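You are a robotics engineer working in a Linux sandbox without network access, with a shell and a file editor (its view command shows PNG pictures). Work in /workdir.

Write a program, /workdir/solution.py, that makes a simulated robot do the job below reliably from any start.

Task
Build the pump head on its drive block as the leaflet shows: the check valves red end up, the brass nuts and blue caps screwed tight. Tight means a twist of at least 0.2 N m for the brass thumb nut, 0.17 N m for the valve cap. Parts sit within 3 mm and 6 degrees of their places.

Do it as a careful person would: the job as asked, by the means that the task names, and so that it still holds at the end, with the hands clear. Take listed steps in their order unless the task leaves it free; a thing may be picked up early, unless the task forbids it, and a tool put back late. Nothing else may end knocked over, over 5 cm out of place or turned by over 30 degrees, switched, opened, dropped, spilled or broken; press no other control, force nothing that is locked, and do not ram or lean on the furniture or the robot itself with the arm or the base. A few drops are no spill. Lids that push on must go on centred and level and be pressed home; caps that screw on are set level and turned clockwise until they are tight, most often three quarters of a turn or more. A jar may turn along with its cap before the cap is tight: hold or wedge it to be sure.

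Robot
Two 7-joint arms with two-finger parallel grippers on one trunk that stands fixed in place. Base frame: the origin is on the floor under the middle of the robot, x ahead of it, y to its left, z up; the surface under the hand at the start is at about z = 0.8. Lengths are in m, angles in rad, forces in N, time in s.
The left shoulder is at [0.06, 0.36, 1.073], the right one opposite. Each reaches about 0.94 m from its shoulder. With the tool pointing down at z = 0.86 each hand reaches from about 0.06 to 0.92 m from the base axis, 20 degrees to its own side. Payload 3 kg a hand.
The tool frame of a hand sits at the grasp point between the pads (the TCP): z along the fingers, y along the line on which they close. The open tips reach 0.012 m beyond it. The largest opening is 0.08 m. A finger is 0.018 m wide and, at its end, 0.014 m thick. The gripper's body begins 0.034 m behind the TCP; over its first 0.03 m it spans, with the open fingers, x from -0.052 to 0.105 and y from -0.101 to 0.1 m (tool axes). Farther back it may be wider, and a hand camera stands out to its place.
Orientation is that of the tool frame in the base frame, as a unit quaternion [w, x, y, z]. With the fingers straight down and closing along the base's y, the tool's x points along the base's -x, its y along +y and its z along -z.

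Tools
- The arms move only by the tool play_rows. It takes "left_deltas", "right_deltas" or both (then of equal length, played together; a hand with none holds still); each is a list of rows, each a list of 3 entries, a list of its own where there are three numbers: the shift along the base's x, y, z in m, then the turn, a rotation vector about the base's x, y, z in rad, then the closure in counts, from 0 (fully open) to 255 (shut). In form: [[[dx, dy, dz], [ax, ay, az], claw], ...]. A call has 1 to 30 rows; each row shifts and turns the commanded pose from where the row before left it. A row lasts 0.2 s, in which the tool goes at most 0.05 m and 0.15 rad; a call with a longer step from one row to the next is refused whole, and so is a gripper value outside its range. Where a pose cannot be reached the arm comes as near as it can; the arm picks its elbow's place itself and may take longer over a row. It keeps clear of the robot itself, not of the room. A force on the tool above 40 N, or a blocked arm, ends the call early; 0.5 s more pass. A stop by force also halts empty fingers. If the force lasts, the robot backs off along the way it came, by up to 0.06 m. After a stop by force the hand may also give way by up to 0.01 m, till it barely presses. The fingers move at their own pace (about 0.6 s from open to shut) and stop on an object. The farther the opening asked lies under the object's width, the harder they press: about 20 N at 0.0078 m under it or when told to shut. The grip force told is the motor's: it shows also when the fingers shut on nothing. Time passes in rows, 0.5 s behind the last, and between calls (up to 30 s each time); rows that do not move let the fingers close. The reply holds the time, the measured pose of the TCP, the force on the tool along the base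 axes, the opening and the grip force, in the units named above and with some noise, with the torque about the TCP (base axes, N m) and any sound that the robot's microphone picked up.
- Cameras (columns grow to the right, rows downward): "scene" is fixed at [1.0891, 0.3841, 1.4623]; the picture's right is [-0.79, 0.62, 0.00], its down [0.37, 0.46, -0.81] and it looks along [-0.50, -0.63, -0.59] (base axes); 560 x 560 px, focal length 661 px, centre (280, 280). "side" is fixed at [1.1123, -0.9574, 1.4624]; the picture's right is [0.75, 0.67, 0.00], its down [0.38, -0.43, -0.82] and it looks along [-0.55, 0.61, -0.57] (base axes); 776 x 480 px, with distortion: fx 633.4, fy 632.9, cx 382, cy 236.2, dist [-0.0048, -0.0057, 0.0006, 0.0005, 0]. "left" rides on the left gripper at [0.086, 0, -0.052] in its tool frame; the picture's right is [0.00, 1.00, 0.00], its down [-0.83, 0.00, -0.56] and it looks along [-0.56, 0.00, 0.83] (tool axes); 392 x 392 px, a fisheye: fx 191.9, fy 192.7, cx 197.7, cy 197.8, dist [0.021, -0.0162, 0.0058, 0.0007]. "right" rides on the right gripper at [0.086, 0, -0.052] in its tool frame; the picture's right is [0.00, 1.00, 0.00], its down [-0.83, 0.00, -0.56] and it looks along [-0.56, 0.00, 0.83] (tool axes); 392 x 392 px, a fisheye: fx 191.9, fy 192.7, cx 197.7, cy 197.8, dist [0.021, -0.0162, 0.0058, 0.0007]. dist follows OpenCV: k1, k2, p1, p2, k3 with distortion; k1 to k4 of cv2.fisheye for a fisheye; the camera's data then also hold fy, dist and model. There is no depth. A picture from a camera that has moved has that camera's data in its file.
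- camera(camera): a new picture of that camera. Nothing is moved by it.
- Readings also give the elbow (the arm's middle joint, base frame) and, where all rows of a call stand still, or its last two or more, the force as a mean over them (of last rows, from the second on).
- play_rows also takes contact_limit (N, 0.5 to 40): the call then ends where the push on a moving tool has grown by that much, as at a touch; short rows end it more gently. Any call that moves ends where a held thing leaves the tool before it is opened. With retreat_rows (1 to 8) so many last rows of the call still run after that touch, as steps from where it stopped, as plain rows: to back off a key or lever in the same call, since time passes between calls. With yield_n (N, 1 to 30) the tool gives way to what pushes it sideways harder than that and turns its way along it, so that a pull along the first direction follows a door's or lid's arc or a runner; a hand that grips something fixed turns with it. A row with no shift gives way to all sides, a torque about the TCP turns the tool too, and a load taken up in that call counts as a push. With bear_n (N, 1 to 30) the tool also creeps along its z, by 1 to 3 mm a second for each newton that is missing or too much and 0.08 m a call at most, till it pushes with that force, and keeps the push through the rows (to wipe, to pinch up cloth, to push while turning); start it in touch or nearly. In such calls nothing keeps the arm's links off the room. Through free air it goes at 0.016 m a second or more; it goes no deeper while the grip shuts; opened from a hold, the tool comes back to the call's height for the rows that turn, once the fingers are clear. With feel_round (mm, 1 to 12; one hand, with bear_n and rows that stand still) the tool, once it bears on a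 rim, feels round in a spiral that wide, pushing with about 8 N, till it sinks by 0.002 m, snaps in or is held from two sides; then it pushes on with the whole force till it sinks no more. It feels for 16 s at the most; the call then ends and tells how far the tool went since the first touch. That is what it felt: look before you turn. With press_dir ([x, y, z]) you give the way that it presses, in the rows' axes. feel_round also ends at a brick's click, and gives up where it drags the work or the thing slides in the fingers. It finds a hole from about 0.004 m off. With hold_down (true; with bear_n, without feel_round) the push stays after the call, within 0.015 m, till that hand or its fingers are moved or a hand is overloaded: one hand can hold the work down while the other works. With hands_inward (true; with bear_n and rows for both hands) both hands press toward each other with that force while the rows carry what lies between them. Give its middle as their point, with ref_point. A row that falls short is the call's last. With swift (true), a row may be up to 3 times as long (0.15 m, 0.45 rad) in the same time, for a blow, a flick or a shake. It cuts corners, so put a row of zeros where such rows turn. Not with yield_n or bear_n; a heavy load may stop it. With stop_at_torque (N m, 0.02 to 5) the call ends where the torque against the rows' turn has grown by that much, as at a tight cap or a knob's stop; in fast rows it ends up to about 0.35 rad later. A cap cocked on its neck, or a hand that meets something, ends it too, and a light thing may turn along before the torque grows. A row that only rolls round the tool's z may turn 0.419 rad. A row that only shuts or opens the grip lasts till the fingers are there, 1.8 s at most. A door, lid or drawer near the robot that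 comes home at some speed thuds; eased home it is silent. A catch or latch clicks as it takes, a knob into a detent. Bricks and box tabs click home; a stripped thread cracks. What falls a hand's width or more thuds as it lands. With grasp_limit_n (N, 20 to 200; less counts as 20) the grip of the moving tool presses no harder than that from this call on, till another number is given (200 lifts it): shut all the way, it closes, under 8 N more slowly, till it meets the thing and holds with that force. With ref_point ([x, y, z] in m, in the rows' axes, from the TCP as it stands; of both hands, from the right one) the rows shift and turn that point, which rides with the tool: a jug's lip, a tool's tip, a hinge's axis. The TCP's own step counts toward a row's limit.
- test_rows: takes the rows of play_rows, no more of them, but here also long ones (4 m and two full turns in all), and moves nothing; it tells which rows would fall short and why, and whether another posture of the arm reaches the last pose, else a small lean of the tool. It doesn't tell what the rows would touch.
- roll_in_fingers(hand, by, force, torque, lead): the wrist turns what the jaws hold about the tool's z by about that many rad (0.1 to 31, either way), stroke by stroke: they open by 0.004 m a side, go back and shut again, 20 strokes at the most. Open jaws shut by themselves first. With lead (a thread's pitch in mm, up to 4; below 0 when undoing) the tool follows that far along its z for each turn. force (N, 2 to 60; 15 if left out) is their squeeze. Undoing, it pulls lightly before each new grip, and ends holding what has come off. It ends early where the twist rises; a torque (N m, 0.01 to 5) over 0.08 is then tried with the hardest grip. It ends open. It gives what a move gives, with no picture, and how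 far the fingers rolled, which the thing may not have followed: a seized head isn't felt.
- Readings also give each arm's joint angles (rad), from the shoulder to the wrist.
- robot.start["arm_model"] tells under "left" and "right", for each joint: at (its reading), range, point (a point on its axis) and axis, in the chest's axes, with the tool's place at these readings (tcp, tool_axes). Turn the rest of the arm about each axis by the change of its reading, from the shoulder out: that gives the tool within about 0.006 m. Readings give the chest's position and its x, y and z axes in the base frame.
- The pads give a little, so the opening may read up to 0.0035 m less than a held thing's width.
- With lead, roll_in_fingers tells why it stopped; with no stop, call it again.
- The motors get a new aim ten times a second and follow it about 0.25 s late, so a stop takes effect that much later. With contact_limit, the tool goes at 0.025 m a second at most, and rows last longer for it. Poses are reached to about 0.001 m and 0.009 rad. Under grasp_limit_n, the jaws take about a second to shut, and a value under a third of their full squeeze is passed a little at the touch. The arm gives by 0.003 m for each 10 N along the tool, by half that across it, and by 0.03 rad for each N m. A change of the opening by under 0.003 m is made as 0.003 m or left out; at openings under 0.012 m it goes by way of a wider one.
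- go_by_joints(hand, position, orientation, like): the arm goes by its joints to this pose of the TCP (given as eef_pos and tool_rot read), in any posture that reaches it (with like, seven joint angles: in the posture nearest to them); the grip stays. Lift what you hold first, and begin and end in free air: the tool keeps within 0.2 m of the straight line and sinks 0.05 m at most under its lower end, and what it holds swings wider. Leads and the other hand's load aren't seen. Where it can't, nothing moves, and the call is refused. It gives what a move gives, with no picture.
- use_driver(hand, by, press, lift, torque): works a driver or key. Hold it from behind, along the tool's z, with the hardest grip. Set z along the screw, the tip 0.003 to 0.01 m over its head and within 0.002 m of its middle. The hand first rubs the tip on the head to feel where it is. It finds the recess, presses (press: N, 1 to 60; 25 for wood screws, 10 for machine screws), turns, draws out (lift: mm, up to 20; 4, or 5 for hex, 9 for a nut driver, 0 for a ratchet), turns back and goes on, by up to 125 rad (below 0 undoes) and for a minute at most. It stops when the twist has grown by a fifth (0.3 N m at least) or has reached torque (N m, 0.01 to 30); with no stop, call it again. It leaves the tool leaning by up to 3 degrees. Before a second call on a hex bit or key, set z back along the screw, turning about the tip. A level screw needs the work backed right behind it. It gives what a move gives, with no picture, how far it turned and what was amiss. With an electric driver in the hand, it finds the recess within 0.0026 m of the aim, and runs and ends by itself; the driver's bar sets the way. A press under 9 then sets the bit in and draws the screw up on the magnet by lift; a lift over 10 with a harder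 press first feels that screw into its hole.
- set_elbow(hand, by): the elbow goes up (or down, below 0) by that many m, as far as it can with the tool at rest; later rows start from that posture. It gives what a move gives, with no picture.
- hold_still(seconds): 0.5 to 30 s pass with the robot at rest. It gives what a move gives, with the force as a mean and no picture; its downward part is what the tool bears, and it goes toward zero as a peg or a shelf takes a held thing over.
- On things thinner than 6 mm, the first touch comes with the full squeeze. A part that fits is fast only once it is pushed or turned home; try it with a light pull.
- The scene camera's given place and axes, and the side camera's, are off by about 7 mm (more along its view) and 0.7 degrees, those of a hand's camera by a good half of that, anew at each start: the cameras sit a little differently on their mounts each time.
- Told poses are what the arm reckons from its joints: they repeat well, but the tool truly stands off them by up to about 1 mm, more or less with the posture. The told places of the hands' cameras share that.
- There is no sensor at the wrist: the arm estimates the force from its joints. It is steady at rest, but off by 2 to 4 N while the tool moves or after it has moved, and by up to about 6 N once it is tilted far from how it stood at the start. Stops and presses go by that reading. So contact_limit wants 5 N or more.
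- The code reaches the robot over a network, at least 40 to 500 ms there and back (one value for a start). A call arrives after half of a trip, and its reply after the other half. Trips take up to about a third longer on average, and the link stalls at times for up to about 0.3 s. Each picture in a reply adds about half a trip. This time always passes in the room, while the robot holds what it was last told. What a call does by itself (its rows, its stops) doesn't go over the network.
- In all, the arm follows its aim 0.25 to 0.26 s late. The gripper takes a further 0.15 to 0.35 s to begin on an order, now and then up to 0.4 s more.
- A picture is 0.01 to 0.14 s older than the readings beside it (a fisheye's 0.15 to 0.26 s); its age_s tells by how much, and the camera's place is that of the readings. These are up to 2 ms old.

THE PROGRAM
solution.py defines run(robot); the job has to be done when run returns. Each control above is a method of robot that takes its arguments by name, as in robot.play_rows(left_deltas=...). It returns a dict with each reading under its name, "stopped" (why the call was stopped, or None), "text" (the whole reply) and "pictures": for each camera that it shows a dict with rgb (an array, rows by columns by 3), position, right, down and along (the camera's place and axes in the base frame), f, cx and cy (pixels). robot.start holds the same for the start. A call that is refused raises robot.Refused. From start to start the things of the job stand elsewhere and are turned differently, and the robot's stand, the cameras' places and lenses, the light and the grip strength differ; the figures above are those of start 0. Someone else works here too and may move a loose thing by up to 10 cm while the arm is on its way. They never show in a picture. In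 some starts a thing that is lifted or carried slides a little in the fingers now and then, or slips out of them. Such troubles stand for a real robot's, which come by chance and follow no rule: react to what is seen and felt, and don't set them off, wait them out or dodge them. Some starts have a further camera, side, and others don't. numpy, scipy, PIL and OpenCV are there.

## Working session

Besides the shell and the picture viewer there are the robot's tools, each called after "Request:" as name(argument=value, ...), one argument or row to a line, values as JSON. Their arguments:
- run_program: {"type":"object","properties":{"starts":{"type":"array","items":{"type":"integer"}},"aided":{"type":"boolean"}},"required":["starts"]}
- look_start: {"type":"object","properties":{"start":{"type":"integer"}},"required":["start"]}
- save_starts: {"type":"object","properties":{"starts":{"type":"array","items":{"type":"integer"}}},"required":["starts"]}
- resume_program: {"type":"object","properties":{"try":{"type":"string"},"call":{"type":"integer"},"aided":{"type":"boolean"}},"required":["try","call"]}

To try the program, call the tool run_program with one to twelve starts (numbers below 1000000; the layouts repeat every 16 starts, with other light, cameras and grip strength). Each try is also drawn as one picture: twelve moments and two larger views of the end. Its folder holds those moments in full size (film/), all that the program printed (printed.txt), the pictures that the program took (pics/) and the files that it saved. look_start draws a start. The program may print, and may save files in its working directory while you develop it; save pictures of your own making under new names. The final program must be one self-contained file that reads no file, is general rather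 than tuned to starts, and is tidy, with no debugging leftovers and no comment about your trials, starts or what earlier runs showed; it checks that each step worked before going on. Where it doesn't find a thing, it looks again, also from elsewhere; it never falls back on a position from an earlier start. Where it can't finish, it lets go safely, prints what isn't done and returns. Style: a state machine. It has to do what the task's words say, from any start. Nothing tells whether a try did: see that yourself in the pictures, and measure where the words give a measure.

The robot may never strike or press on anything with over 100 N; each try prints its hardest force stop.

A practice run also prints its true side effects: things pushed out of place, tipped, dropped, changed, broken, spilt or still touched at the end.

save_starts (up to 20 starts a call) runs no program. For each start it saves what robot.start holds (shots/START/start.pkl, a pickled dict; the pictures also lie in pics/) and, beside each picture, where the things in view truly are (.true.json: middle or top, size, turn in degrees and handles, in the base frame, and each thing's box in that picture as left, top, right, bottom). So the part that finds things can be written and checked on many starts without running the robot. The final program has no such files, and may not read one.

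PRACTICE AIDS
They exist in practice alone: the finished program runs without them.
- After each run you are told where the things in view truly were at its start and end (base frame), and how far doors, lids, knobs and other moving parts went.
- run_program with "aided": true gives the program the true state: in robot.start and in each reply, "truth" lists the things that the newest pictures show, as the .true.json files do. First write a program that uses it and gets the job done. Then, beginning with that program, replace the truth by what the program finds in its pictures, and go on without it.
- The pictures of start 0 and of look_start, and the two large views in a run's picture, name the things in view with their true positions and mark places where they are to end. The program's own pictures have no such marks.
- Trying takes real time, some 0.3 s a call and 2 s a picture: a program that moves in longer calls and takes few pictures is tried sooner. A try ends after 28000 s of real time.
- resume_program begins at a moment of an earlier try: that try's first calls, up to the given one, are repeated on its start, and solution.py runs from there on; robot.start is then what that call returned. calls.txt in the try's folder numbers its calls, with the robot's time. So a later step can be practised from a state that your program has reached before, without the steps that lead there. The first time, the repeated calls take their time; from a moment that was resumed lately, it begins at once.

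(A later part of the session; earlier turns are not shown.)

```bash
cd /workdir && sed -n 360,700p src/60_job.py
```

```text
            stance=stance_of(part.pose @ inverse(before) @ pose_of(self.grasp.stance)))
        return self.pick

    def pick(self):
        """Grips the part and lifts it."""
        arm, part, (_, _, stance, hold, _, opening, _) = self.arm, self.part, self.grasp
        with self.trying(stance):
            arm.open_to(opening)
            arm.glide(arm.line_to(raised(stance, 0.04)))
            unloaded = arm.push
            if arm.feel_toward(stance, 0.005) > 0.004:
                raise Trouble(f"something is in the way of the {part.shape.name}")
            arm.settle(stance)
            if arm.push > unloaded + 6:
                arm.rise(0.002)
            view = arm.look()
            note("between", part, view)
            if support(part, [view], self.scene.others(), if_hidden=1.0) < 0.08:
                raise Trouble(f"the {part.shape.name} is not between the fingers")
            arm.open_to(0)
            if not self.has_width():
                raise Trouble(f"the fingers did not shut on the {part.shape.name}")
        miss = apply(inverse(pose_of(stance)), arm.pose[:3, 3])
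        self.origin = Spot(part.pose, stance)
        arm.take(part, nudged(hold, -miss * [1, 0, 1]))
        arm.rise(0.025)
        arm.hold[1, 3] = self.check_hold(arm.look())[1, 3]
        return self.carry if self.spot is None else self.set_down

    def set_down(self):
        """Puts the part down on its free spot of the bench, feeling for the touch."""
        arm, part, (pose, stance) = self.arm, self.part, self.spot
        with self.trying(stance):
            arm.travel(raised(stance, 0.02), self.scene.cloud())
        opening = min(arm.opening + PLAY, FULL_OPENING)
        arm.feel_toward(over_floor(raised(stance, -0.1), opening), 0.002, 6)
        arm.release(opening)
        part.pose = pose
        if abs(stance[5]) > 0.3:
            arm.glide(arm.line_to(backed(arm.stance, 0.04), 0.005))
        arm.rise(0.05)
        self.tries += 1
        if abs(stance[5]) > 0.3:
            self.lost_at = part.middle
            return self.search
        return self.plan

    def drag(self):
        """Draws a part that no hand can grip toward the robot, under the finger tips."""
        part = self.part
        if part.shape not in (PLATE, HEAD) and part.tilt < 1:
            raise Trouble(f"no hand can get at the {part.shape.name}")
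        self.use(self.nearest_arm(part.middle))
        arm = self.arm
        arm.open_wide(self.scene.cloud())
        cloud = self.scene.cloud(part)
        views = self.views_about(raised(drag_way(arm, part, cloud)[0], 0.06))
        if not self.scene.measure(part, views):
            return self.lose(part)
        first, *way = drag_way(arm, part, cloud)
        arm.open_to(0)
        arm.travel(raised(first, 0.015), self.scene.cloud())
        arm.press(12)
        sunk = arm.stance[2] - first[2]
        note("drag", first, way[-1], sunk, arm.push)
        arm.play([raised(stance, sunk) for stance in way for _ in range(2)])
        note("dragged", arm.push)
        arm.rise(0.04)
        part.pose = nudged(part.pose, (way[-1] - first)[:3])
        self.lost_at = part.middle
        self.tries += 2
        return self.search

    # States: making way for the elbow

    def leaflet_offset(self):
        if self.leaflet_home is None:
            return 0.0
        return norm((self.scene.leaflet.pose - self.leaflet_home)[:2, 3])

    def locate_leaflet(self):
        leaflet = self.scene.leaflet
        inward = -math.copysign(1, leaflet.middle[1])
        views = [view for x, y, z in ((0.08, 0.2, -0.1), (0.08, 0.05, -0.1), (0.0, 0.2, 0.0))
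                 for view in self.look_at(leaflet.middle + (x, inward * y, z), distance=0.33)]
        note("views", views)
        leaflet.pose = find_leaflet(views, around(leaflet.middle, 0.35)).pose

    def slide_leaflet(self, offset):
        """Pinches the leaflet's inner edge, and slides it along the bench to an offset from home."""
        leaflet = self.scene.leaflet
        self.use(self.nearest_arm(leaflet.middle))
        arm = self.arm
        arm.open_wide(self.scene.cloud())
        self.locate_leaflet()
        if self.leaflet_home is None:
            self.leaflet_home = leaflet.pose
        first, *way = leaflet_way(arm, leaflet, self.leaflet_home, offset, self.scene.cloud(leaflet))
        arm.open_to(PINCH_OPENING)
        arm.travel(backed(first, 0.05), self.scene.cloud())
        if arm.feel_toward(first, 0.005) < 0.004:
            arm.open_to(0)
            hold = inverse(arm.pose) @ leaflet.pose
            note("pinch", first, arm.opening, arm.reading("force"))
            stop = arm.play(way, contact_limit=14)
            note("slid", stop, arm.opening, arm.reading("force"))
            leaflet.pose = arm.pose @ hold
            arm.open_to(PINCH_OPENING)
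        arm.glide(arm.line_to(backed(arm.stance, 0.05), 0.01))
        self.locate_leaflet()
        note("leaflet at", leaflet, self.leaflet_offset())

    def move_leaflet(self):
        """Slides the leaflet aside, for the elbow can't stretch over it."""
        self.slide_leaflet(ASIDE)
        self.tries += 1
        return self.plan

    def return_leaflet(self):
        """Slides the leaflet back to where it stood."""
        self.slide_leaflet(0.0)
        self.tries += 2
        return self.choose

    # States: fitting a part

    def carry(self):
        """Brings the part over its place, and measures the place from there."""
        self.turn = next(self.ways_to_fit(self.arm.hold, 0.0), None)
        if self.turn is None:
            raise Trouble("the hand has no room at the block")
        height = max(OVERHEAD, self.fitting.entry + 0.022)
        views = self.views_about(self.holding_at(self.place_at(height, self.turn)))
        return self.insert if self.measure_place(views) else self.lose(self.scene.block)

    def measure_place(self, views):
        """Refines the block's pose, and finds where the part's base lies within its play."""
        if not self.scene.measure(self.scene.block, views):
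            return False
        base, self.offset = self.scene.all_of(self.fitting.base)[0], np.zeros(3)
        if base.fitted:
            merit, found = try_guess(base.shape, base.pose, views, self.scene.others(base), ON_BLOCK)
            place = self.place_at(self.fitting.seat)[:3, 3]
            shift = (apply(found.pose @ inverse(base.pose), place) - place) * [1, 1, 0]
            note("offset", merit, shift)
            if merit > SEEN:
                self.offset = unit(shift) * min(norm(shift), BASE_PLAY)
        return True

    def insert(self):
        """Lowers the part onto its place; where it catches on a rim, it feels for the hole."""
        arm, fitting = self.arm, self.fitting
        over, home = (self.holding_at(self.place_at(height, self.turn))
                      for height in (fitting.entry + 0.004, fitting.stop))
        if arm.feel_toward(over, 0.005) > 0.004:
            raise Trouble("something is in the way over the block")
        arm.settle(over)
        hold = arm.hold
        view = self.look()
        note("over", self.scene.block, view)
        if arm.hold is not hold:
            self.tries += 1
            return self.carry
        arm.feel_toward(home, 0.003)
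        note("insert", self.foot_height(), arm.push)
        for attempt in range(4):
            if self.foot_height() < fitting.stop + (0.0007 if fitting.pitch and not attempt else 0.0018):
                self.gaps = []
                return self.let_go
            arm.feel_round()
            note("felt", self.foot_height(), arm.push)
        raise Trouble(f"the {self.part.shape.name} does not go in")

    def let_go(self):
        """Leaves the part on its place; a threaded one gets a first turn, so that it takes hold."""
        arm, fitting, part = self.arm, self.fitting, self.part
        if fitting.pitch:
            low, _ = self.sector(arm.stance, 0.0)
            arm.roll_by(np.clip(arm.turn_to(low), -1.2, 0))
        arm.release(fitting.width + 0.009)
        self.facing = arm.stance[3]
        part.pose, part.fitted = self.place_at(fitting.stop, self.turn), True
        part.fast = not fitting.pitch and part.shape is not LINK
        return self.inspect

    def inspect(self):
        """Checks by sight how the part sits at its place, and whether it has to go further down."""
        self.use(self.builder)
        arm, fitting, part = self.arm, self.fitting, self.part
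        arm.rise(0.03)
        arm.open_wide(self.scene.cloud())
        over = self.place_at(fitting.seat + fitting.grip + 0.05)[:3, 3]
        views = self.views_about(stance_at(over, self.facing))
        if not self.measure_place(views):
            return self.lose(self.scene.block)
        seat = self.place_at(fitting.seat, self.turn)
        merit, found = ranked(
            try_guess(part.shape, nudged(seat, by * UP), views, self.scene.others(part), SEATED, 5.0)
            for by in np.linspace(0, max(fitting.stop - fitting.seat, 0.004), 3))[0]
        *aside, proud = (found.pose - seat)[:3, 3]
        note("seated", merit, (found.pose - seat)[:3, 3], views)
        if merit < SEEN or norm(aside) > 0.003 or proud < -0.002:
            part.fitted = False
            return self.lose(part)
        if (proud > 0.002 or not part.fast) and len(self.gaps) < MOST_ROUNDS:
            part.pose = nudged(seat, proud * UP)
            return self.screw if fitting.pitch else self.push_home
        if proud > 0.003:
            raise Trouble(f"the {part.shape.name} does not go down to its seat")
        part.pose = nudged(seat, -self.offset)
        self.steps.pop(0)
        self.part, self.failures, self.tries = None, [], 0
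        return self.choose

    def sector(self, stance, sink):
        cloud = self.scene.cloud(self.part)
        return clear_sector(self.arm, stance, sink, cloud, self.fitting.width + SNUG_PLAY)

    def screw(self):
        """Turns the part down its thread, stroke by stroke, and on against its seat."""
        arm, fitting, part = self.arm, self.fitting, self.part
        seated = self.place_at(fitting.seat + fitting.grip)[:3, 3]
        proud = max(0.0, self.foot_height() - fitting.seat)
        to_turn = math.tau * (proud / fitting.pitch + 0.7)
        low, high = self.sector(stance_at(seated + proud * UP, arm.stance[3]), proud)
        note("sector", low, high, seated, proud)
        if high - low < 0.4:
            raise Trouble(f"the hand has no room to turn the {part.shape.name}")
        while to_turn > 0:
            arm.open_to(fitting.width + SNUG_PLAY)
            arm.roll_to(stance_at(seated + proud * UP, high))
            arm.open_to(0)
            if abs(arm.opening - fitting.width) > 0.0035:
                raise Trouble(f"the {part.shape.name} is not on its thread")
            angle = min(high - low, max(to_turn, 0.5))
            sink = min(proud, fitting.pitch * angle / math.tau)
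            arm.roll_by(-angle, -sink)
            proud, to_turn = proud - sink, to_turn - angle
            note("stroke", arm.push)
        arm.open_to(fitting.width + SNUG_PLAY)
        return self.tighten

    def bear_on_top(self, yaw, force):
        """Presses the finger tips on the part's top.  Returns the gap that is left to its seat."""
        arm, fitting = self.arm, self.fitting
        seated = self.place_at(fitting.seat + fitting.top + TIPS)[:3, 3]
        over = stance_at(seated + (fitting.stop - fitting.seat + 0.003) * UP, yaw)
        arm.rise(max(0.0, over[2] - arm.stance[2]))
        arm.roll_to(raised(over, arm.stance[2] - over[2]))
        arm.open_to(fitting.tips)
        arm.settle(over)
        arm.press(force)
        gap = arm.pose[2, 3] - seated[2]
        if gap < -0.0025:
            raise Trouble(f"the {self.part.shape.name} is not felt where it should be")
        self.part.pose = self.place_at(fitting.seat + gap, self.turn)
        return gap

    def tighten(self):
        """Twists the part under the finger tips, which pass on more than the pads do.

        It is tight when it takes the twist, and a whole round has brought it no lower.
        """
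        arm, fitting = self.arm, self.fitting
        low, high = self.sector(arm.stance, 0.0)
        end = max(low, high - 1.2)
        self.gaps.append(self.bear_on_top(high, 26))
        felt = arm.roll_by(arm.turn_to(end), step=0.07, stop_at_torque=fitting.twist + 0.03)
        note("twist", self.gaps[-1], arm.push, felt)
        if felt:
            self.bear_on_top(high, 26)
            arm.roll_by(arm.turn_to(end), step=0.07)
        note("twisted", arm.push)
        arm.rise(0.02)
        earlier, latest = [math.inf, *self.gaps][-2:]
        self.part.fast = felt and latest < 0.0015 and earlier - latest < 0.0003
        return self.inspect if self.part.fast or len(self.gaps) % 3 == 0 else self.screw

    def push_home(self):
        """Presses the part onto its seat."""
        self.gaps.append(self.bear_on_top(self.arm.stance[3], 32))
        note("push", self.gaps[-1], self.arm.push)
        self.part.fast = self.gaps[-1] < 0.0015
        return self.inspect

    # States: trouble, and the end

    def recover(self):
        """Gets the hand clear after a setback, puts down what it holds, and looks again."""
        for arm in self.arms:
            arm.aim = arm.pose
        if self.builder is None:
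            return self.survey
        arm = self.arm
        if arm.held and arm.grips:
            if not self.has_width():
                # It may hang by its very top.
                top = arm.held.cloud()[:, 2].max() - apply(arm.pose, PAD * UP)[2]
                arm.hold = nudged(arm.hold, -top * arm.pose[2, :3])
            grasp = Grasp(0.0, arm, arm.stance, arm.hold, arm.opening, arm.opening + SNUG_PLAY, False)
            spots = (self.find_spot(grasp, tilt) for tilt in no_worse(arm.held))
            self.spot = next(filter(None, spots), self.origin)
            return self.set_down
        self.back_off()
        if self.part is None:
            return self.sweep
        self.lost_at = self.part.middle
        return self.search

    def back_off(self):
        """Lets go of what the fingers grip, and lifts the hand."""
        arm = self.arm
        if arm.held:
            self.scene.forget(arm.held)
            arm.give_up()
        if arm.grips:
            arm.open_to(arm.opening + 0.009)
        arm.rise(arm.lifted(arm.stance, min(arm.stance[2] + 0.05, HIGH))[2] - arm.stance[2])

    def finish(self):
        """Takes the hands away, and tells what is not done."""
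        arm = self.arm = self.arm or self.arms[0]
        try:
            if arm.held and arm.grips:
                arm.feel_toward(raised(arm.stance, BENCH - arm.lowest_point(arm.stance)))
            self.back_off()
            self.park(arm)
        except (Trouble, self.robot.Refused) as trouble:
            print(f"finish: {trouble}")
        for fitting, _ in self.steps:
            print(f"not done: a {fitting.shape.name} is not fitted")
        for thing in self.scene.things:
            if thing.fitted and not thing.fast:
                print(f"not done: a {thing.shape.name} was not felt to be fast")
        if not self.steps:
            print("all parts are fitted")


def run(robot):
    Job(robot).run()
```

```bash
cd /workdir && cat src/40_arm.py
```

```text
# ---------------------------------------------------------------------------- the arms

FULL_OPENING = 0.08
UPPER_ARM, FOREARM, ELBOW_SET = 0.3266, 0.3928, 0.0825
WRIST_BACK, WRIST_ASIDE = 0.207, 0.088
LINK_RADIUS, ELBOW_RADIUS = 0.058, 0.088
HAND_BOXES = [(np.array(low), np.array(high)) for low, high in (
    ((-0.023, -0.102, -0.055), (0.023, 0.102, -0.034)),  # palm
    ((-0.032, -0.102, -0.155), (0.032, 0.102, -0.055)),  # body
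    ((-0.053, -0.019, -0.083), (-0.03, 0.019, -0.045)),  # box at the back
    ((0.068, -0.016, -0.083), (0.106, 0.016, -0.046)),  # camera
    ((0.03, -0.008, -0.1), (0.07, 0.008, -0.068)))]  # camera stalk
CARRY_HEIGHT = BENCH + 0.06
HIGH = BENCH + 0.34
SIDE_LIMIT = 0.76  # how far to either side the arms may go, clear of what stands beside the bench
STIFFNESS = 3300  # N for each m that the arm gives along the tool


def pose_of(stance):
    """The tool's pose for a stance: x, y, z, the heading of its camera side, lean and roll.

    The fingers lean toward the camera side, about the line on which they close.
    """
    (x, y, z), (ch, cl, cr), (sh, sl, sr) = stance[:3], map(math.cos, stance[3:]), map(math.sin, stance[3:])
    return np.array([[ch * cl, ch * sl * sr + sh * cr, ch * sl * cr - sh * sr, x],
                     [sh * cl, sh * sl * sr - ch * cr, sh * sl * cr + ch * sr, y],
                     [sl, -cl * sr, -cl * cr, z],
                     [0, 0, 0, 1]])


def stance_of(pose):
    yaw, pitch, roll = Rotation.from_matrix(pose[:3, :3]).as_euler("ZYX")
    return np.append(pose[:3, 3], [yaw, -pitch, wrap(roll - math.pi)])


def stance_at(point, yaw, lean=0.0, roll=0.0):
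    return np.append(point, [yaw, lean, roll])


def stance_with_eye(eye, yaw, lean):
    return stance_at(eye - apply(pose_of(stance_at((0, 0, 0), yaw, lean)), CAMERA_AT), yaw, lean)


def raised(stance, by):
    return stance + [0, 0, by, 0, 0, 0]


def backed(stance, by):
    """The stance drawn back along the fingers."""
    return np.append(apply(pose_of(stance), (0, 0, -by)), stance[3:])


def between(a, b, shift=0.04, turn=0.14):
    """Evenly spaced stances from just after a up to b."""
    yaw, lean, roll = np.abs(b - a)[3:]
    count = max(1, math.ceil(norm(b[:3] - a[:3]) / shift), math.ceil(math.hypot(yaw + roll, lean) / turn))
    return [a + (b - a) * (i + 1) / count for i in range(count)]


def stretches(way):
    """A way cut into pieces, in none of which the tool turns far."""
    turned = np.cumsum(norm(np.diff(way, axis=0, prepend=way[:1])[:, 3:]))
    count = max(1, math.ceil(turned[-1] / 1.6))
    pieces = np.split(way, np.searchsorted(turned, np.arange(1, count) * turned[-1] / count) + 1)
    return [list(piece) for piece in pieces]


@functools.lru_cache(maxsize=50)
def hand_corners(opening):
    return np.vstack([grid_of(*zip(low, high)) for low, high in HAND_BOXES + finger_boxes(opening)])


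def hand_floor(stance, opening):
    """The height of the hand's lowest point."""
    return apply(pose_of(stance), hand_corners(opening))[:, 2].min()


def box_gap(points, low, high):
    beyond = np.maximum(low - points, points - high)
    return norm(np.maximum(beyond, 0)) + np.minimum(beyond.max(-1), 0)


def line_gap(points, a, b):
    along = np.clip((points - a) @ (b - a) / ((b - a) @ (b - a)), 0, 1)
    return norm(points - a - along[:, None] * (b - a))


class Arm:
    """One arm: its reach, its room to move, its moves, its grip and its camera."""

    def __init__(self, robot, side, readings):
        self.robot, self.side, self.readings = robot, side, readings
        model = robot.start["arm_model"][side]
        self.shoulder = np.add(robot.start["chest position"], model["point"][0])
        self.outward = math.copysign(1, self.shoulder[1])
        sign = math.copysign(1, np.dot(model["axis"][6], model["tool_axes"][2]))
        self.roll_range = sorted(sign * limit for limit in model["range"][6])
        self.mount = Mount()
        self.aim = self.pose
        self.claw = 0
        self.held, self.hold = None, None

    # Readings

    def reading(self, name):
        return self.readings[f"{self.side}_{name}"]

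    @property
    def pose(self):
        turn = Rotation.from_quat(np.roll(self.reading("tool_rot"), -1))
        return frame(self.reading("eef_pos"), turn.as_rotvec())

    @property
    def stance(self):
        return stance_of(self.aim)

    @property
    def opening(self):
        return self.reading("grip_width")

    @property
    def grips(self):
        """Whether the fingers press on something between them."""
        return self.opening > 0.002 and self.reading("gripper_force") > 5

    @property
    def force(self):
        return np.array(self.reading("force"))

    @property
    def push(self):
        """The force with which the tool bears down."""
        return self.force[2]

    def call(self, control, **arguments):
        reply = getattr(self.robot, control)(**arguments)
        self.readings.update(reply)
        if self.held:
            self.held.pose = self.pose @ self.hold
            if not self.grips:
                raise Trouble(f"the {self.held.shape.name} has left the fingers")
        return reply

    def look(self):
        picture = self.call("camera", camera=self.side)["pictures"][self.side]
        return View(picture, self.mount, self.pose, self.opening, self.held)

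    def viewpoint(self, target, cloud, yaw, lean, slant, distance, yaw_cost=0.5):
        """The clear stance nearest to a wish: to see `target` from so far, at such a slant."""
        grid = grid_of(yaw + np.arange(-12, 12) * math.tau / 24, {lean, -0.25, 0.0, 0.3, 0.6},
                       {slant, -0.6, -0.3, 0.0, 0.3, 0.6, 0.9}, distance * np.array([1, 1.2, 1.5, 1.9, 2.4]))
        off_centre = grid[:, 2] + grid[:, 1] - CAMERA_SLANT
        grid = grid[(off_centre > -0.68) & (off_centre < 0.35)]
        cost = np.abs(grid - [yaw, lean, slant, distance]) @ [yaw_cost, 1.0, 1.0, 1.5 / distance]
        for yaw, lean, slant, distance in grid[np.argsort(cost)]:
            eye = target + distance * (math.sin(slant) * heading(yaw) + math.cos(slant) * UP)
            if norm(eye - self.shoulder) < 1.0:
                stance = stance_with_eye(eye, yaw, lean)
                if self.can_take(stance, cloud, 0.085):
                    return stance
        return None

    # Reach and room

    def posture(self, pose):
        """Wrist, elbow, stretch to spare and the wrist's angle to spare, with the elbow up."""
        axis = pose[:3, 2]
        hub = pose[:3, 3] - WRIST_BACK * axis
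        inward = back = unit(self.shoulder - hub)
        for _ in range(3):
            aside = back + 0.6 * inward
            aside = unit(aside - (aside @ axis) * axis)
            wrist = hub + WRIST_ASIDE * aside
            span = math.dist(wrist, self.shoulder)
            ahead = (wrist - self.shoulder) / span
            above = unit(UP - ahead[2] * ahead)
            out = (span ** 2 + UPPER_ARM ** 2 - FOREARM ** 2) / (2 * span)
            elbow = self.shoulder + out * ahead + math.sqrt(max(UPPER_ARM ** 2 - out ** 2, 0)) * above
            back = unit(elbow + ELBOW_SET * above - wrist)
        low, high = self.roll_range
        roll = math.atan2(-aside @ pose[:3, 1], aside @ pose[:3, 0])
        under = unit(back[2] * back - UP)
        bend = axis @ under + 0.7 * (axis @ np.cross(back, under)) ** 2  # below 0 the wrist would flip
        return (wrist, elbow, min(UPPER_ARM + FOREARM - span, span - 0.24),
                min((high - low) / 2 - abs(wrap(roll - (high + low) / 2)), bend + 0.24))

    def easy_yaw(self, point):
        """The heading of the camera side with which the wrist is in the middle of its range."""
        return bearing(point, self.shoulder) - sum(self.roll_range) / 2

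    def turn_to(self, yaw):
        """How far the upright tool has to turn to a heading, the way round that the wrist allows."""
        easy = self.easy_yaw(self.stance[:3])
        return wrap(yaw - easy) - wrap(self.stance[3] - easy)

    def spare_reach(self, stance):
        """How much farther the arm could stretch here; below 0 where it can't take the stance."""
        _, _, stretch, angle = self.posture(pose_of(stance))
        return stretch if angle > 0.12 else -1.0

    def room(self, stance, cloud, opening, load=True):
        """The least gap from the arm (and its load) to a cloud of points."""
        pose = pose_of(stance)
        low, high = np.array(HAND_BOXES + finger_boxes(opening)).transpose(1, 0, 2)
        local = (cloud - pose[:3, 3]) @ pose[:3, :3]
        local = local[box_gap(local, low.min(0), high.max(0)) < (0.07 if self.held else 0.02)]
        gaps = [box_gap(local[:, None], low, high).min(initial=0.02),
                SIDE_LIMIT - np.abs(apply(pose, hand_corners(opening))[:, 1]).max()]
        if self.held and load:
            shape, inside = self.held.shape, apply(inverse(self.hold), local)
            gaps.append(box_gap(inside, shape.low, shape.high).min(initial=0.03) - 0.01)
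        wrist, elbow, _, _ = self.posture(pose)
        tall = cloud[cloud[:, 2] > min(wrist[2], pose[2, 3] - 0.15 * pose[2, 2]) - 0.1]
        cheek = wrist - self.outward * 0.09 * unit(np.cross(pose[:3, 2], wrist - pose[:3, 3]))
        for a, b in ((apply(pose, (0, 0, -0.15)), apply(pose, (0, 0, -0.24))),
                     (wrist, cheek), (cheek, elbow), ((wrist + elbow) / 2, elbow)):
            gaps.append(line_gap(tall, a, b).min(initial=SIDE_LIMIT - abs(b[1])) - LINK_RADIUS)
        across = 0.05 * unit(np.cross(UP, elbow - self.shoulder))
        for a, b in ((elbow - across, elbow + across), (self.shoulder + 0.12 * UP, elbow)):
            gaps.append(line_gap(tall, a, b).min(initial=SIDE_LIMIT - abs(b[1])) - ELBOW_RADIUS)
        return min(gaps)

    def is_clear(self, stance, cloud, gap, over_bench=0.011):
        return (hand_floor(stance, self.opening) > BENCH + over_bench
                and self.room(stance, cloud, self.opening) > gap)

    def can_take(self, stance, cloud, over_bench=0.012):
        return self.spare_reach(stance) > 0.004 and self.is_clear(stance, cloud, 0.012, over_bench)

    def holding(self, part, hold, width):
        """A stand-in for this arm with a part in its fingers, to plan with."""
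        arm = copy.copy(self)
        arm.readings = {**self.readings, f"{self.side}_grip_width": width}
        arm.held, arm.hold = part, hold
        return arm

    def lowest_point(self, stance):
        """The height of the finger tips, or of the load's underside."""
        tips = stance[2] - 0.015
        if not self.held:
            return tips
        return min(tips, apply(pose_of(stance) @ self.hold, self.held.shape.cloud)[:, 2].min())

    # Moves

    def rows(self, stances):
        poses = [self.aim] + [pose_of(stance) for stance in stances]
        return {f"{self.side}_deltas": [
            [(b[:3, 3] - a[:3, 3]).tolist(), turn_between(a, b).tolist(), self.claw]
            for a, b in zip(poses, poses[1:])]}

    def play(self, stances, **options):
        """Plays rows through the stances.  Returns why the robot stopped early, or None."""
        for first in range(0, len(stances), 30):
            batch = stances[first:first + 30]
            reply = self.call("play_rows", **self.rows(batch), **options)
            if reply["stopped"] or "out of reach" in reply["text"]:
                self.aim = self.pose
                return reply["stopped"] or "out of reach"
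            self.aim = pose_of(batch[-1])
        return None

    def glide(self, stances):
        """Goes through stances in free air, and comes to rest at the last."""
        for _ in range(3):
            stop = self.play(stances + stances[-1:] * 2)
            if stop:
                raise Trouble(f"the {self.side} arm did not get through ({stop})")
            if norm(self.pose[:3, 3] - stances[-1][:3]) < 0.002:
                return
            self.aim = self.pose
            stances = self.line_to(stances[-1])
        raise Trouble(f"the {self.side} arm fell short")

    def line_to(self, goal, step=0.02):
        start = self.stance
        return between(start, np.append(goal[:3], start[3:] + wrap(goal[3:] - start[3:])), step)

    def lifted(self, stance, height):
        """The stance raised to carry its load over the bench, and on to a height if in reach."""
        stance = raised(stance, max(0.0, CARRY_HEIGHT - self.lowest_point(stance)))
        while stance[2] < height and self.spare_reach(raised(stance, 0.01)) > 0.002:
            stance = raised(stance, 0.01)
        return stance

    def routes(self, start, goal):
        """Ways to a goal, the plainest first: up, across (perhaps by a further point) and down."""
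        turn = wrap(goal[3] - start[3])
        middle = (start[:2] + goal[:2]) / 2
        inward = unit(self.shoulder[:2] - middle)
        detours = [middle + inward * a + inward[::-1] * [b, -b] for a, b in (
            (0, 0), (0.1, 0), (-0.1, 0), (0.1, 0.15), (0.1, -0.15), (-0.15, 0.15), (-0.15, -0.15))]
        for height in BENCH + np.array([0, 0.1, 0.13, 0.16, 0.2, 0.25, 0.3, 0.35, 0.4]):
            ends = [(self.lifted(start, height), self.lifted(end, height), end) for end in (
                goal + [0, 0, 0, start[3] + by - goal[3], 0, 0]
                for by in (turn, turn - math.copysign(math.tau, turn)))]
            yield from ends
            if height > BENCH + 0.15:
                for (first, last, end), detour, share in itertools.product(ends, detours, (1, 0, 0.5)):
                    turned = (first + share * (last - first))[3:]
                    yield first, np.concatenate([detour, [height], turned]), last, end

    def clear_ways(self, start, goal, cloud, most=None):
        """The routes to a goal that are within reach and clear of the cloud, row by row."""
        for first, *further, end in itertools.islice(self.routes(start, goal), most):
            legs = zip([first] + further, further)
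            across = [first] + [s for a, b in legs for s in between(a, b, 0.02, 0.1)]
            upward = between(start, first, 0.02)[1:] + between(across[-1], end, 0.02)
            if (all(self.spare_reach(s) > 0.001 for s in across + upward)
                    and all(self.is_clear(s, cloud, 0.01) for s in across)
                    and all(self.room(s, cloud, self.opening, False) > 0 for s in upward)):
                corners, way = [start, first] + further + [end], []
                for a, b in zip(corners, corners[1:]):
                    if norm(b - a) > 1e-4:
                        brisk = norm((b - a)[:2]) > 1e-4 and not self.held
                        way += between(a, b, 0.04 if brisk else 0.024) + [b]
                yield way or [end]

    def try_travel(self, goal, cloud):
        """Goes to a stance by a clear way.  Tells whether there was one."""
        for way in itertools.islice(self.clear_ways(self.stance, goal, cloud), 12):
            if "every row is in reach" in self.robot.test_rows(**self.rows(thinned(np.array(way), 30)))["text"]:
                for stretch in stretches(way):
                    self.glide(stretch)
                    self.lift_elbow()
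                return True
        return False

    def lift_elbow(self):
        """Brings the elbow back up where it has swung aside."""
        sag = self.posture(self.pose)[1][2] - self.reading("elbow")[2]
        if sag > 0.03:
            self.call("set_elbow", hand=self.side, by=float(sag))

    def travel(self, goal, cloud):
        if not self.try_travel(goal, cloud):
            raise Trouble(f"the {self.side} arm has no clear way")

    def settle(self, goal):
        """Trims the pose in free air.  The arm ignores tiny steps, so each goes by a small hop."""
        target = pose_of(goal)
        self.play(self.line_to(goal))
        for _ in range(3):
            miss, twist = self.pose[:3, 3] - goal[:3], turn_between(target, self.pose)
            if norm(miss * [1, 1, 0.4]) < 0.0005 and norm(twist * [0.5, 0.5, 1]) < 0.004:
                return
            self.aim = nudged(target, 0.7 * miss, 0.7 * twist)
            self.play([goal + [0, 0, 0.003, 0.02, 0, 0], goal])

    def feel_toward(self, goal, step=0.004, limit=7):
        """Goes straight to a stance close by, till it touches.  Returns how far it fell short."""
        short = norm(self.pose[:3, 3] - goal[:3])
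        for attempt in range(4):
            stop = self.play(self.line_to(goal, step), contact_limit=limit)
            before, short = short, norm(self.pose[:3, 3] - goal[:3])
            if not stop or short < 0.0015 or (attempt and short > before - 0.001):
                break
            step = 0.002
        return short

    def feel_round(self):
        """Bears down lightly and feels for the hole under the load."""
        stop = self.play([self.stance] * 3, bear_n=8, press_dir=[0, 0, -1], feel_round=3)
        self.aim = self.pose if stop else nudged(self.pose, -UP * max(0.0, self.push) / STIFFNESS)

    def press(self, force):
        """Goes down step by step till it bears with about that force, giving way to the side."""
        unloaded = self.force
        for _ in range(10):
            missing = min(force - self.push, 12)
            if missing < 2.5:
                return
            aside = 0.6 * (self.force - unloaded)[:2] * (self.push > 5)
            if self.play([self.stance + np.array([*aside, -missing, 0, 0, 0]) / STIFFNESS]):
                break
        raise Trouble(f"the {self.side} hand could not press as it should")

    def rise(self, by):
        self.glide(between(self.stance, raised(self.stance, by), 0.015))

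    def roll_by(self, angle, lift=0.0, step=0.35, **options):
        """Turns the upright tool on the spot.  Tells whether a twist stopped it."""
        stop = self.play(between(self.stance, self.stance + [0, 0, lift, angle, 0, 0], turn=step), **options)
        if stop and "torque" not in stop:
            raise Trouble(f"the {self.side} wrist did not get round ({stop})")
        return bool(stop)

    def roll_to(self, goal):
        """Turns the empty hand on the spot and then shifts it a little, to a stance."""
        self.roll_by(self.turn_to(goal[3]))
        if norm(self.pose[:3, 3] - self.aim[:3, 3]) > 0.0012:
            self.aim = self.pose
        self.play(self.line_to(goal, 0.01))

    def open_to(self, opening):
        self.claw = int(np.clip(round(255 * (1 - opening / FULL_OPENING)), 0, 255))
        self.play([self.stance])

    def open_wide(self, cloud):
        """Opens the fingers all the way, at a height where they have the room."""
        if self.claw:
            by = next((by for by in np.arange(0, 0.2, 0.01)
                       if self.room(raised(self.stance, by), cloud, FULL_OPENING) > 0.005), 0.2)
            if by:
                self.rise(by)
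            self.open_to(FULL_OPENING)

    def take(self, part, hold):
        self.held, self.hold, part.held = part, hold, True

    def give_up(self):
        """Notes that the load is no longer carried."""
        if self.held:
            self.held.held, self.held = False, None

    def release(self, opening):
        self.give_up()
        self.open_to(opening)
```

```bash
cd /workdir && cat src/30_find.py src/35_scene.py
```

```text
# ---------------------------------------------------------------------------- finding things

CELL = 0.002
LEVEL = 0.006
WORK_AREA = (np.array([0.24, -0.8]), np.array([1.12, 0.8]))
Mark = namedtuple("Mark", "kind points weights")
Find = namedtuple("Find", "merit thing")


class Chart:
    """Maps of an area from above, at any height over a floor, fused from several views."""
    MESH = 8

    def __init__(self, views, area, blockers=(), floor=BENCH):
        low, high = area
        self.views, self.low, self.blockers, self.floor = views, low, blockers, floor
        self.size = np.ceil((high - low) / CELL / self.MESH).astype(int)
        knots = np.moveaxis(np.indices(self.size), 0, -1) * self.MESH + (self.MESH - 1) / 2
        self.knots = low + knots * CELL
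        self.layers = {}

    def sightings(self, height):
        """For each view: the window that it covers, the pixel of each cell there, and its weight."""
        points = np.dstack([self.knots, np.full(self.size, self.floor + height)]).reshape(-1, 3)
        for view in self.views:
            away = norm(points - view.eye)
            weight = (view.eye[2] - self.floor - height) / away ** 3 * view.shows(points) * (away < 0.62)
            for blocker in self.blockers:
                weight[blocker.hides(points, view.eye, 0.006)] = 0
            weight = np.maximum(weight, 0).reshape(self.size).astype(np.float32)
            x, y, wide, high = cv2.boundingRect((weight > 0).astype(np.uint8))
            if wide:
                window = np.s_[y:y + high, x:x + wide]
                pixels = view.project(points.reshape(*self.size, 3)[window]).astype(np.float32)
                yield (view, np.s_[y * self.MESH:(y + high) * self.MESH, x * self.MESH:(x + wide) * self.MESH],
                       *(cv2.resize(a, None, fx=self.MESH, fy=self.MESH) for a in (pixels, weight[window])))

    def layer(self, kind, level, stride):
        """The likeness to a paint, or the edges as complex numbers at twice their normal's angle."""
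        if (kind, level, stride) not in self.layers:
            total = np.zeros(self.size * self.MESH, np.complex64 if kind == "edges" else np.float32)
            weights = np.full(total.shape, 0.5, np.float32)
            for view, window, pixels, weight in self.sightings(level * LEVEL):
                values = cv2.remap(view.picture.map(kind), pixels, None, cv2.INTER_LINEAR)
                if kind == "edges":
                    uu, uv, vv = cv2.split(values)
                    by_x, by_y = np.gradient(pixels, axis=(0, 1))
                    u, v = np.moveaxis(by_x + 1j * by_y, -1, 0)
                    field = uu * u * u + 2 * uv * u * v + vv * v * v
                    values = field / (np.abs(field) + 1e-6) * (uu + vv) / (uu + vv + 60)
                total[window] += weight * values
                weights[window] += weight
            rows, columns = self.size * self.MESH // stride
            cells = (total / weights)[:rows * stride, :columns * stride]
            self.layers[kind, level, stride] = cells.reshape(rows, stride, columns, stride).mean((1, 3))
        return self.layers[kind, level, stride]

    def peaks(self, marks, turns, stride, count):
        """The places and turns in which marks agree best with the maps, as (score, x, y, turn)."""
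        border = math.ceil(max(norm(mark.points[:, :2]).max() for mark in marks) / CELL / stride)
        rows, columns = self.size * self.MESH // stride
        padded = {}

        def shifted(kind, point):
            key = kind, round(point[2] / LEVEL)
            if key not in padded:
                padded[key] = np.pad(self.layer(*key, stride), border)
            i, j = np.rint(point[:2] / CELL / stride).astype(int) + border
            return padded[key][i:i + rows, j:j + columns]

        best, best_turn = np.zeros((2, rows, columns), np.float32)
        for turn in turns:
            score = np.zeros((rows, columns), np.float32)
            for kind, points, weights in marks:
                weights = np.conj(weights * np.exp(2j * turn)) if kind == "edges" else weights
                for point, weight in zip(apply(upright(0, 0, 0, turn), points), weights.tolist()):
                    score += (weight * shifted(kind, point)).real
            best_turn[score > best] = turn
            best = np.maximum(best, score)
        tops = np.argwhere((best == cv2.dilate(best, np.ones((9, 9)))) & (best > 0.15))
        tops = sorted(tops, key=lambda top: -best[tuple(top)])[:count]
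        return [(best[tuple(top)], *(self.low + (top * stride + (stride - 1) / 2) * CELL),
                 best_turn[tuple(top)]) for top in tops]


def edge_mark(shape, rest):
    """The outlines of a shape in a resting pose, as they show from above."""
    points, along, _, _ = shape.outline(apply(inverse(rest), apply(rest, shape.middle) + UP))
    along = along @ rest[:3, :3].T
    kept = thinned(np.flatnonzero(np.abs(along[:, 2]) < 0.7), 90)
    return Mark("edges", apply(rest, points[kept]), -(unit(along[kept, :2]) @ [1, 1j]) ** 2 / len(kept))


def top_of(solids, pose):
    return max(apply(pose @ solid.place, solid.cloud())[:, 2].max() for solid in solids)


def shows_paint(shape, pose):
    """Whether a shape has a colour to go by.  A standing piston shows too little of its own."""
    return shape.colour is not None and (shape is not PISTON or pose[2, 2] < 0.8)


def paint_mark(shape, pose):
    """Points within the paint of a shape, as it shows from above, and points close around it."""
    if shape is LEAFLET:
        sheet = grid_of(np.linspace(-0.23, 0.23, 11), (-0.13, -0.1, -0.06, 0, 0.08), [0])
        ahead = np.linspace((-0.19, -0.115, 0), (0.19, -0.115, 0), 9)
        local = np.vstack([apply(shape.painted[0].place, sheet), ahead])
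        points, within = apply(pose, local), (np.abs(local[:, 0]) < 0.2) & (local[:, 2] > 0)
    else:
        top, middle = top_of(shape.painted, pose), apply(pose, shape.middle)
        steps = np.arange(-shape.radius - 0.008, shape.radius + 0.008, 0.0015)
        points = grid_of(middle[0] + steps, middle[1] + steps, [middle[2] - shape.radius])
        local, eye = apply(inverse(pose), points), apply(inverse(pose), middle + 100 * UP)
        within, close, about = (shape.hides(local, eye, grown, shape.painted)
                                for grown in (-0.001, 0.003, 0.006))
        covers = [solid for solid in shape.solids if top_of([solid], pose) > top + 0.02]
        within &= ~shape.hides(local, eye, 0.0, covers)
        kept = np.append(thinned(np.flatnonzero(within), 40),
                         thinned(np.flatnonzero(about & ~close), 30))
        points, within = points[kept], within[kept]
        points[:, 2] = top - 0.004
    return Mark(shape.colour, points, np.where(within, 1 / within.sum(), -0.7 / (~within).sum()))


def best_views(thing, views, blockers):
    """The views that show a thing from nearest by."""
    points = thinned(thing.cloud(), 20)
    worth = {view: in_sight(points, view, blockers, thing).mean() / norm(thing.middle - view.eye)
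             for view in views}
    best = sorted(views, key=worth.get, reverse=True)[:8 if thing.shape is LEAFLET else 4]
    return [view for view in best if worth[view] > 0]


def paint_share(thing, views, blockers):
    """How well a thing's place in the views has its colour, against its surroundings."""
    kind, points, signs = paint_mark(thing.shape, thing.pose)
    total, weights = np.zeros(len(points)), np.full(len(points), 0.3)
    for view in views:
        weight = in_sight(points, view, blockers, thing) / norm(points - view.eye) ** 2
        total += weight * sample(view.picture.map(kind), view.project(points))
        weights += weight
    within = signs > 0
    seen = (weights[within] > 1).mean()
    return max(0.0, total / weights @ np.where(within, signs / max(seen, 0.25), signs))


def rating(thing, views, blockers):
    """From 0 to 1, how well the views show a thing at its pose, by its outline and its colour."""
    edges = support(thing, views, blockers)
    if not shows_paint(thing.shape, thing.pose):
        return edges
    return (edges ** 2 * paint_share(thing, views, blockers)) ** (1 / 3)


def levelled(thing, pose):
    """The pose, slid and turned on its support to where the thing has been measured."""
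    middle = apply(pose, thing.shape.middle)
    return nudged(pose, (thing.middle - middle) * [1, 1, 0], turn_between(pose, thing.pose) * UP, middle)


def try_guess(shape, pose, views, blockers, spread=ON_BENCH, reach=4.0):
    """Refines a guess at a thing's pose on the views, and rates it."""
    thing = Thing(shape, pose)
    views = best_views(thing, views, blockers)
    if views:
        fit([thing], views, spread, reach, blockers)
    if not views or abs((thing.middle - apply(pose, shape.middle))[2]) > 0.0003 + 5 * spread[2]:
        return Find(0.0, thing)
    return Find(rating(thing, views, blockers), thing)


def refined(guess, chart, reach):
    """The find that comes of a guess: flat on the chart's floor, or else in any pose near it."""
    if not guess.leans and abs(math.sin(2 * guess.tilt)) < 0.01:
        merit, thing = try_guess(guess.shape, guess.pose, chart.views, chart.blockers, ON_BENCH, reach)
        return Find(merit, Thing(guess.shape, levelled(thing, guess.pose)))
    merit, thing = try_guess(guess.shape, guess.pose, chart.views, chart.blockers, TUMBLED, reach + 2)
    sunk = max(0.0, BENCH - thing.floor)
    return Find(0.9 * merit * (sunk < 0.005), Thing(guess.shape, nudged(thing.pose, sunk * UP)))


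def spot(shape, chart, count, rest=np.eye(4), reach=4.0, admit=lambda thing: True):
    """The likeliest places of a shape in a resting pose on the chart's floor, each refined and rated."""
    standing = abs(rest[2, 2]) > 0.999
    marks = [edge_mark(shape, rest)] + ([paint_mark(shape, rest)] if shows_paint(shape, rest) else [])
    extent = norm(marks[0].points[:, :2]).max()
    stride = 1 + int(extent / 0.06)
    circle = math.pi if standing and shape is not LEAFLET else math.tau
    steps = 1 if standing and shape.is_round else math.ceil(circle * extent / (1.5 * stride * CELL))
    sectors = 1 if standing else 8 if extent < 0.025 else 2
    finds = []
    for turns in np.array_split(np.arange(steps) * circle / steps, sectors):
        peaks = ((score, Thing(shape, upright(x, y, chart.floor, turn) @ rest))
                 for score, x, y, turn in chart.peaks(marks, turns, stride, 8 * count))
        for score, guess in itertools.islice((peak for peak in peaks if admit(peak[1])), count):
            merit, thing = refined(guess, chart, reach)
            if admit(thing):
                finds.append(Find((merit ** 3 * score / len(marks)) ** 0.25, thing))
    return finds


def ranked(finds):
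    return sorted(finds, key=lambda find: -find.merit)

# ---------------------------------------------------------------------------- what is known

STOCK = {PISTON_HOLDER: 1, VALVE_HOLDER: 1, PLATE: 1, HEAD: 1, CAP: 2, NUT: 2, LINK: 1, SEAL: 2,
         VALVE: 2, PISTON: 2}
POCKETS = {PISTON: (PISTON_HOLDER, (-0.075, -0.03, 0.03, 0.075)),
           VALVE: (VALVE_HOLDER, (-0.02, 0.02))}
POCKET_FLOOR = 0.006
FLAT_ON_BENCH = np.array([0.01, 0.01, 0.00001, 0.0001, 0.0001, 0.2])
CLOSE_UP = np.array([0.003, 0.003, 0.0005, 0.002, 0.002, 0.05])
FAINT, SEEN, SURE = 0.32, 0.42, 0.6  # ratings: worth a try when all else fails, seen, beyond doubt
NOTHING = np.zeros((0, 3))


def overlap(a, b):
    """Whether two things claim the same room: the core of the smaller lies within the larger."""
    small, large = sorted((a, b), key=lambda thing: thing.shape.radius)
    if norm(small.middle - large.middle) > small.shape.radius + large.shape.radius:
        return False
    return large.contains(apply(small.pose, small.shape.core), -0.0015)


def around(point, distance):
    return point[:2] - distance, point[:2] + distance


def within(area, point, margin=0.0):
    return (area[0] - margin < point[:2]).all() and (point[:2] < area[1] + margin).all()


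def find_leaflet(views, area):
    finds = ranked(Find(support(thing, best_views(thing, views, [])), thing)
                   for _, thing in spot(LEAFLET, Chart(views, area), 5, reach=10))
    note("leaflet", finds)
    if not finds or finds[0].merit < 0.55:
        raise Trouble("the leaflet is not to be seen")
    return finds[0].thing


class Scene:
    """The things that have been found, with their poses."""

    def __init__(self):
        self.things = []
        self.astray = set()  # the kinds of which one has been lost from sight
        self.illusions = []  # finds that did not bear a closer look
        self.least = SEEN  # the rating from which a fallen part counts as seen

    def all_of(self, shape):
        return [thing for thing in self.things if thing.shape is shape]

    @property
    def block(self):
        return self.all_of(BLOCK)[0]

    @property
    def leaflet(self):
        return self.all_of(LEAFLET)[0]

    def missing(self):
        return [shape for shape in STOCK if len(self.all_of(shape)) < STOCK[shape]]

    def others(self, *things):
        return [thing for thing in self.things if thing not in things and not thing.held]

    def forget(self, thing):
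        self.things.remove(thing)
        self.astray.add(thing.shape)

    def cloud(self, *but):
        return np.vstack([NOTHING] + [thing.cloud() for thing in self.others(*but)])

    def move(self, thing, pose):
        """Notes a new pose.  The fitted parts go along with the block."""
        for part in self.things:
            if part.fitted and thing.shape is BLOCK:
                part.pose = pose @ inverse(thing.pose) @ part.pose
        thing.pose = pose

    def measure(self, thing, views, spread=CLOSE_UP):
        """Refines a thing's pose.  Tells whether the views show it there."""
        shifts = [0 * UP] + [0.004 * way for way in heading(np.arange(6)) if spread[0] > 0.002]
        merit, found = ranked(try_guess(thing.shape, nudged(thing.pose, shift), views, self.others(thing), spread, 5.0)
                              for shift in shifts)[0]
        note("measure", thing, found, merit, views)
        seen = merit > (self.least if thing.tilt > 0.05 else SEEN)
        if seen:
            self.move(thing, levelled(found, thing.pose))
        return seen

    def calibrate(self, block, views):
        """Corrects the cameras' mounts on the block.  Tells whether the views then agree."""
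        before = {view.mount: view.mount.error for view in views}
        trial = Thing(BLOCK, upright(*block.pose[:2, 3], BENCH, yaw_of(block.pose)))
        for reach in (9, 4):
            fit([trial], views, FLAT_ON_BENCH, reach, self.others(block), calibrate=True)
        merit = rating(trial, views, self.others(block))
        note("calibrate", merit, trial, views)
        if merit > SEEN:
            self.move(block, trial.pose)
        else:
            for mount, error in before.items():
                mount.correct(error - mount.error)
        return merit > SEEN

    def find_landmarks(self, views):
        """Finds the block and the leaflet, and roughly calibrates the cameras."""
        self.things = []
        finds = ranked(spot(BLOCK, Chart(views, WORK_AREA), 3, reach=8))
        block = next((thing for _, thing in finds if self.calibrate(thing, views)), None)
        if block is None:
            raise Trouble("the drive block is not to be seen")
        self.things = [block, find_leaflet(views, WORK_AREA)]

    def follow_block(self, views):
        """Finds the block again, near where it was."""
        block, before = self.block, self.block.pose
        finds = ranked(spot(BLOCK, Chart(views, around(block.middle, 0.25)), 3, reach=6))
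        note("block", finds)
        for _, found in finds:
            turned = found.pose[:3, 0] @ before[:3, 0] < 0
            self.move(block, found.pose @ upright(0, 0, 0, math.pi * turned))
            if self.measure(block, views):
                return
        self.move(block, before)

    def check_stock(self, views, area):
        """Follows the block if it has been moved, and forgets loose things that are gone."""
        for thing in self.others(self.leaflet):
            if thing.fitted or not within(area, thing.middle) or not best_views(thing, views, self.others()):
                continue
            if self.measure(thing, views):
                continue
            if thing.shape is BLOCK:
                self.follow_block(views)
            else:
                self.forget(thing)

    def in_pockets(self, shape, views):
        holder, pockets = POCKETS.get(shape, (None, ()))
        for thing, x in itertools.product(self.all_of(holder), pockets):
            guess = thing.pose @ frame((x, 0, POCKET_FLOOR))
            merit, found = try_guess(shape, guess, views, self.others(), CLOSE_UP)
            yield Find(merit, Thing(shape, levelled(found, guess)))

    def plausible(self, thing):
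        """Whether a thing would be free of the others, and at rest on the bench or against them."""
        others = [other for other in self.others()
                  if norm(other.middle - thing.middle) < other.shape.radius + thing.shape.radius]
        if any(overlap(thing, other) for other in others):
            return False
        if thing.floor < BENCH + 0.005 and not thing.leans:
            return True
        return any(other.contains(thing.cloud() - 0.002 * UP, 0.003) for other in others)

    def charts_for_falls(self, views, area):
        """Charts of the bench and of the flat tops on it, wherever a falling part can land."""
        yield Chart(views, area, [self.leaflet])
        for thing in self.others(self.leaflet):
            if thing.tilt < 0.1 and within(area, thing.middle, thing.shape.radius):
                for box in (solid for solid in thing.shape.solids if isinstance(solid, Box)):
                    points = apply(thing.pose, box.cloud())
                    low, high = points.min(0), points.max(0)
                    yield Chart(views, (low[:2] - 0.04, high[:2] + 0.04), [self.leaflet], high[2])

    def fallen(self, shape, views, area):
        """The finds of a part that may have fallen: lying flat or, where none is sure, leaning."""
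        charts, known = list(self.charts_for_falls(views, area)), self.all_of(shape)
        finds = [find for chart in charts for tilt in shape.tilts
                 for find in spot(shape, chart, STOCK[shape] + 2, shape.laid(tilt), admit=self.plausible)]
        if sum(merit > SURE for merit, _ in finds) < STOCK[shape] - len(known):
            finds += [find for chart in charts if chart.floor < BENCH + 0.017 for rest in shape.leanings()
                      for find in spot(shape, chart, 2, rest, admit=self.plausible)]
        return finds

    def take_stock(self, views, area):
        """Looks in the views for what is missing, the larger things first."""
        bench = Chart(views, area, [self.block, self.leaflet])
        for shape in self.missing():
            fell = shape in self.astray and len(shape.tilts) > 1
            finds = (self.fallen(shape, views, area) if fell
                     else spot(shape, bench, STOCK[shape] + 2, admit=self.plausible))
            finds = ranked(self.discounted(*find) for find in [*finds, *self.in_pockets(shape, views)])
            note("stock", shape, finds)
            for merit, found in finds:
                known = self.all_of(shape)
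                if merit > (self.least if fell else SEEN) and len(known) < STOCK[shape] and not any(
                        overlap(found, thing) for thing in known):
                    found.doubtful = fell
                    self.things.append(found)

    def discounted(self, merit, thing):
        doubts = sum(other.shape is thing.shape and overlap(other, thing) for other in self.illusions)
        return Find(merit * 0.75 ** doubts, thing)
```

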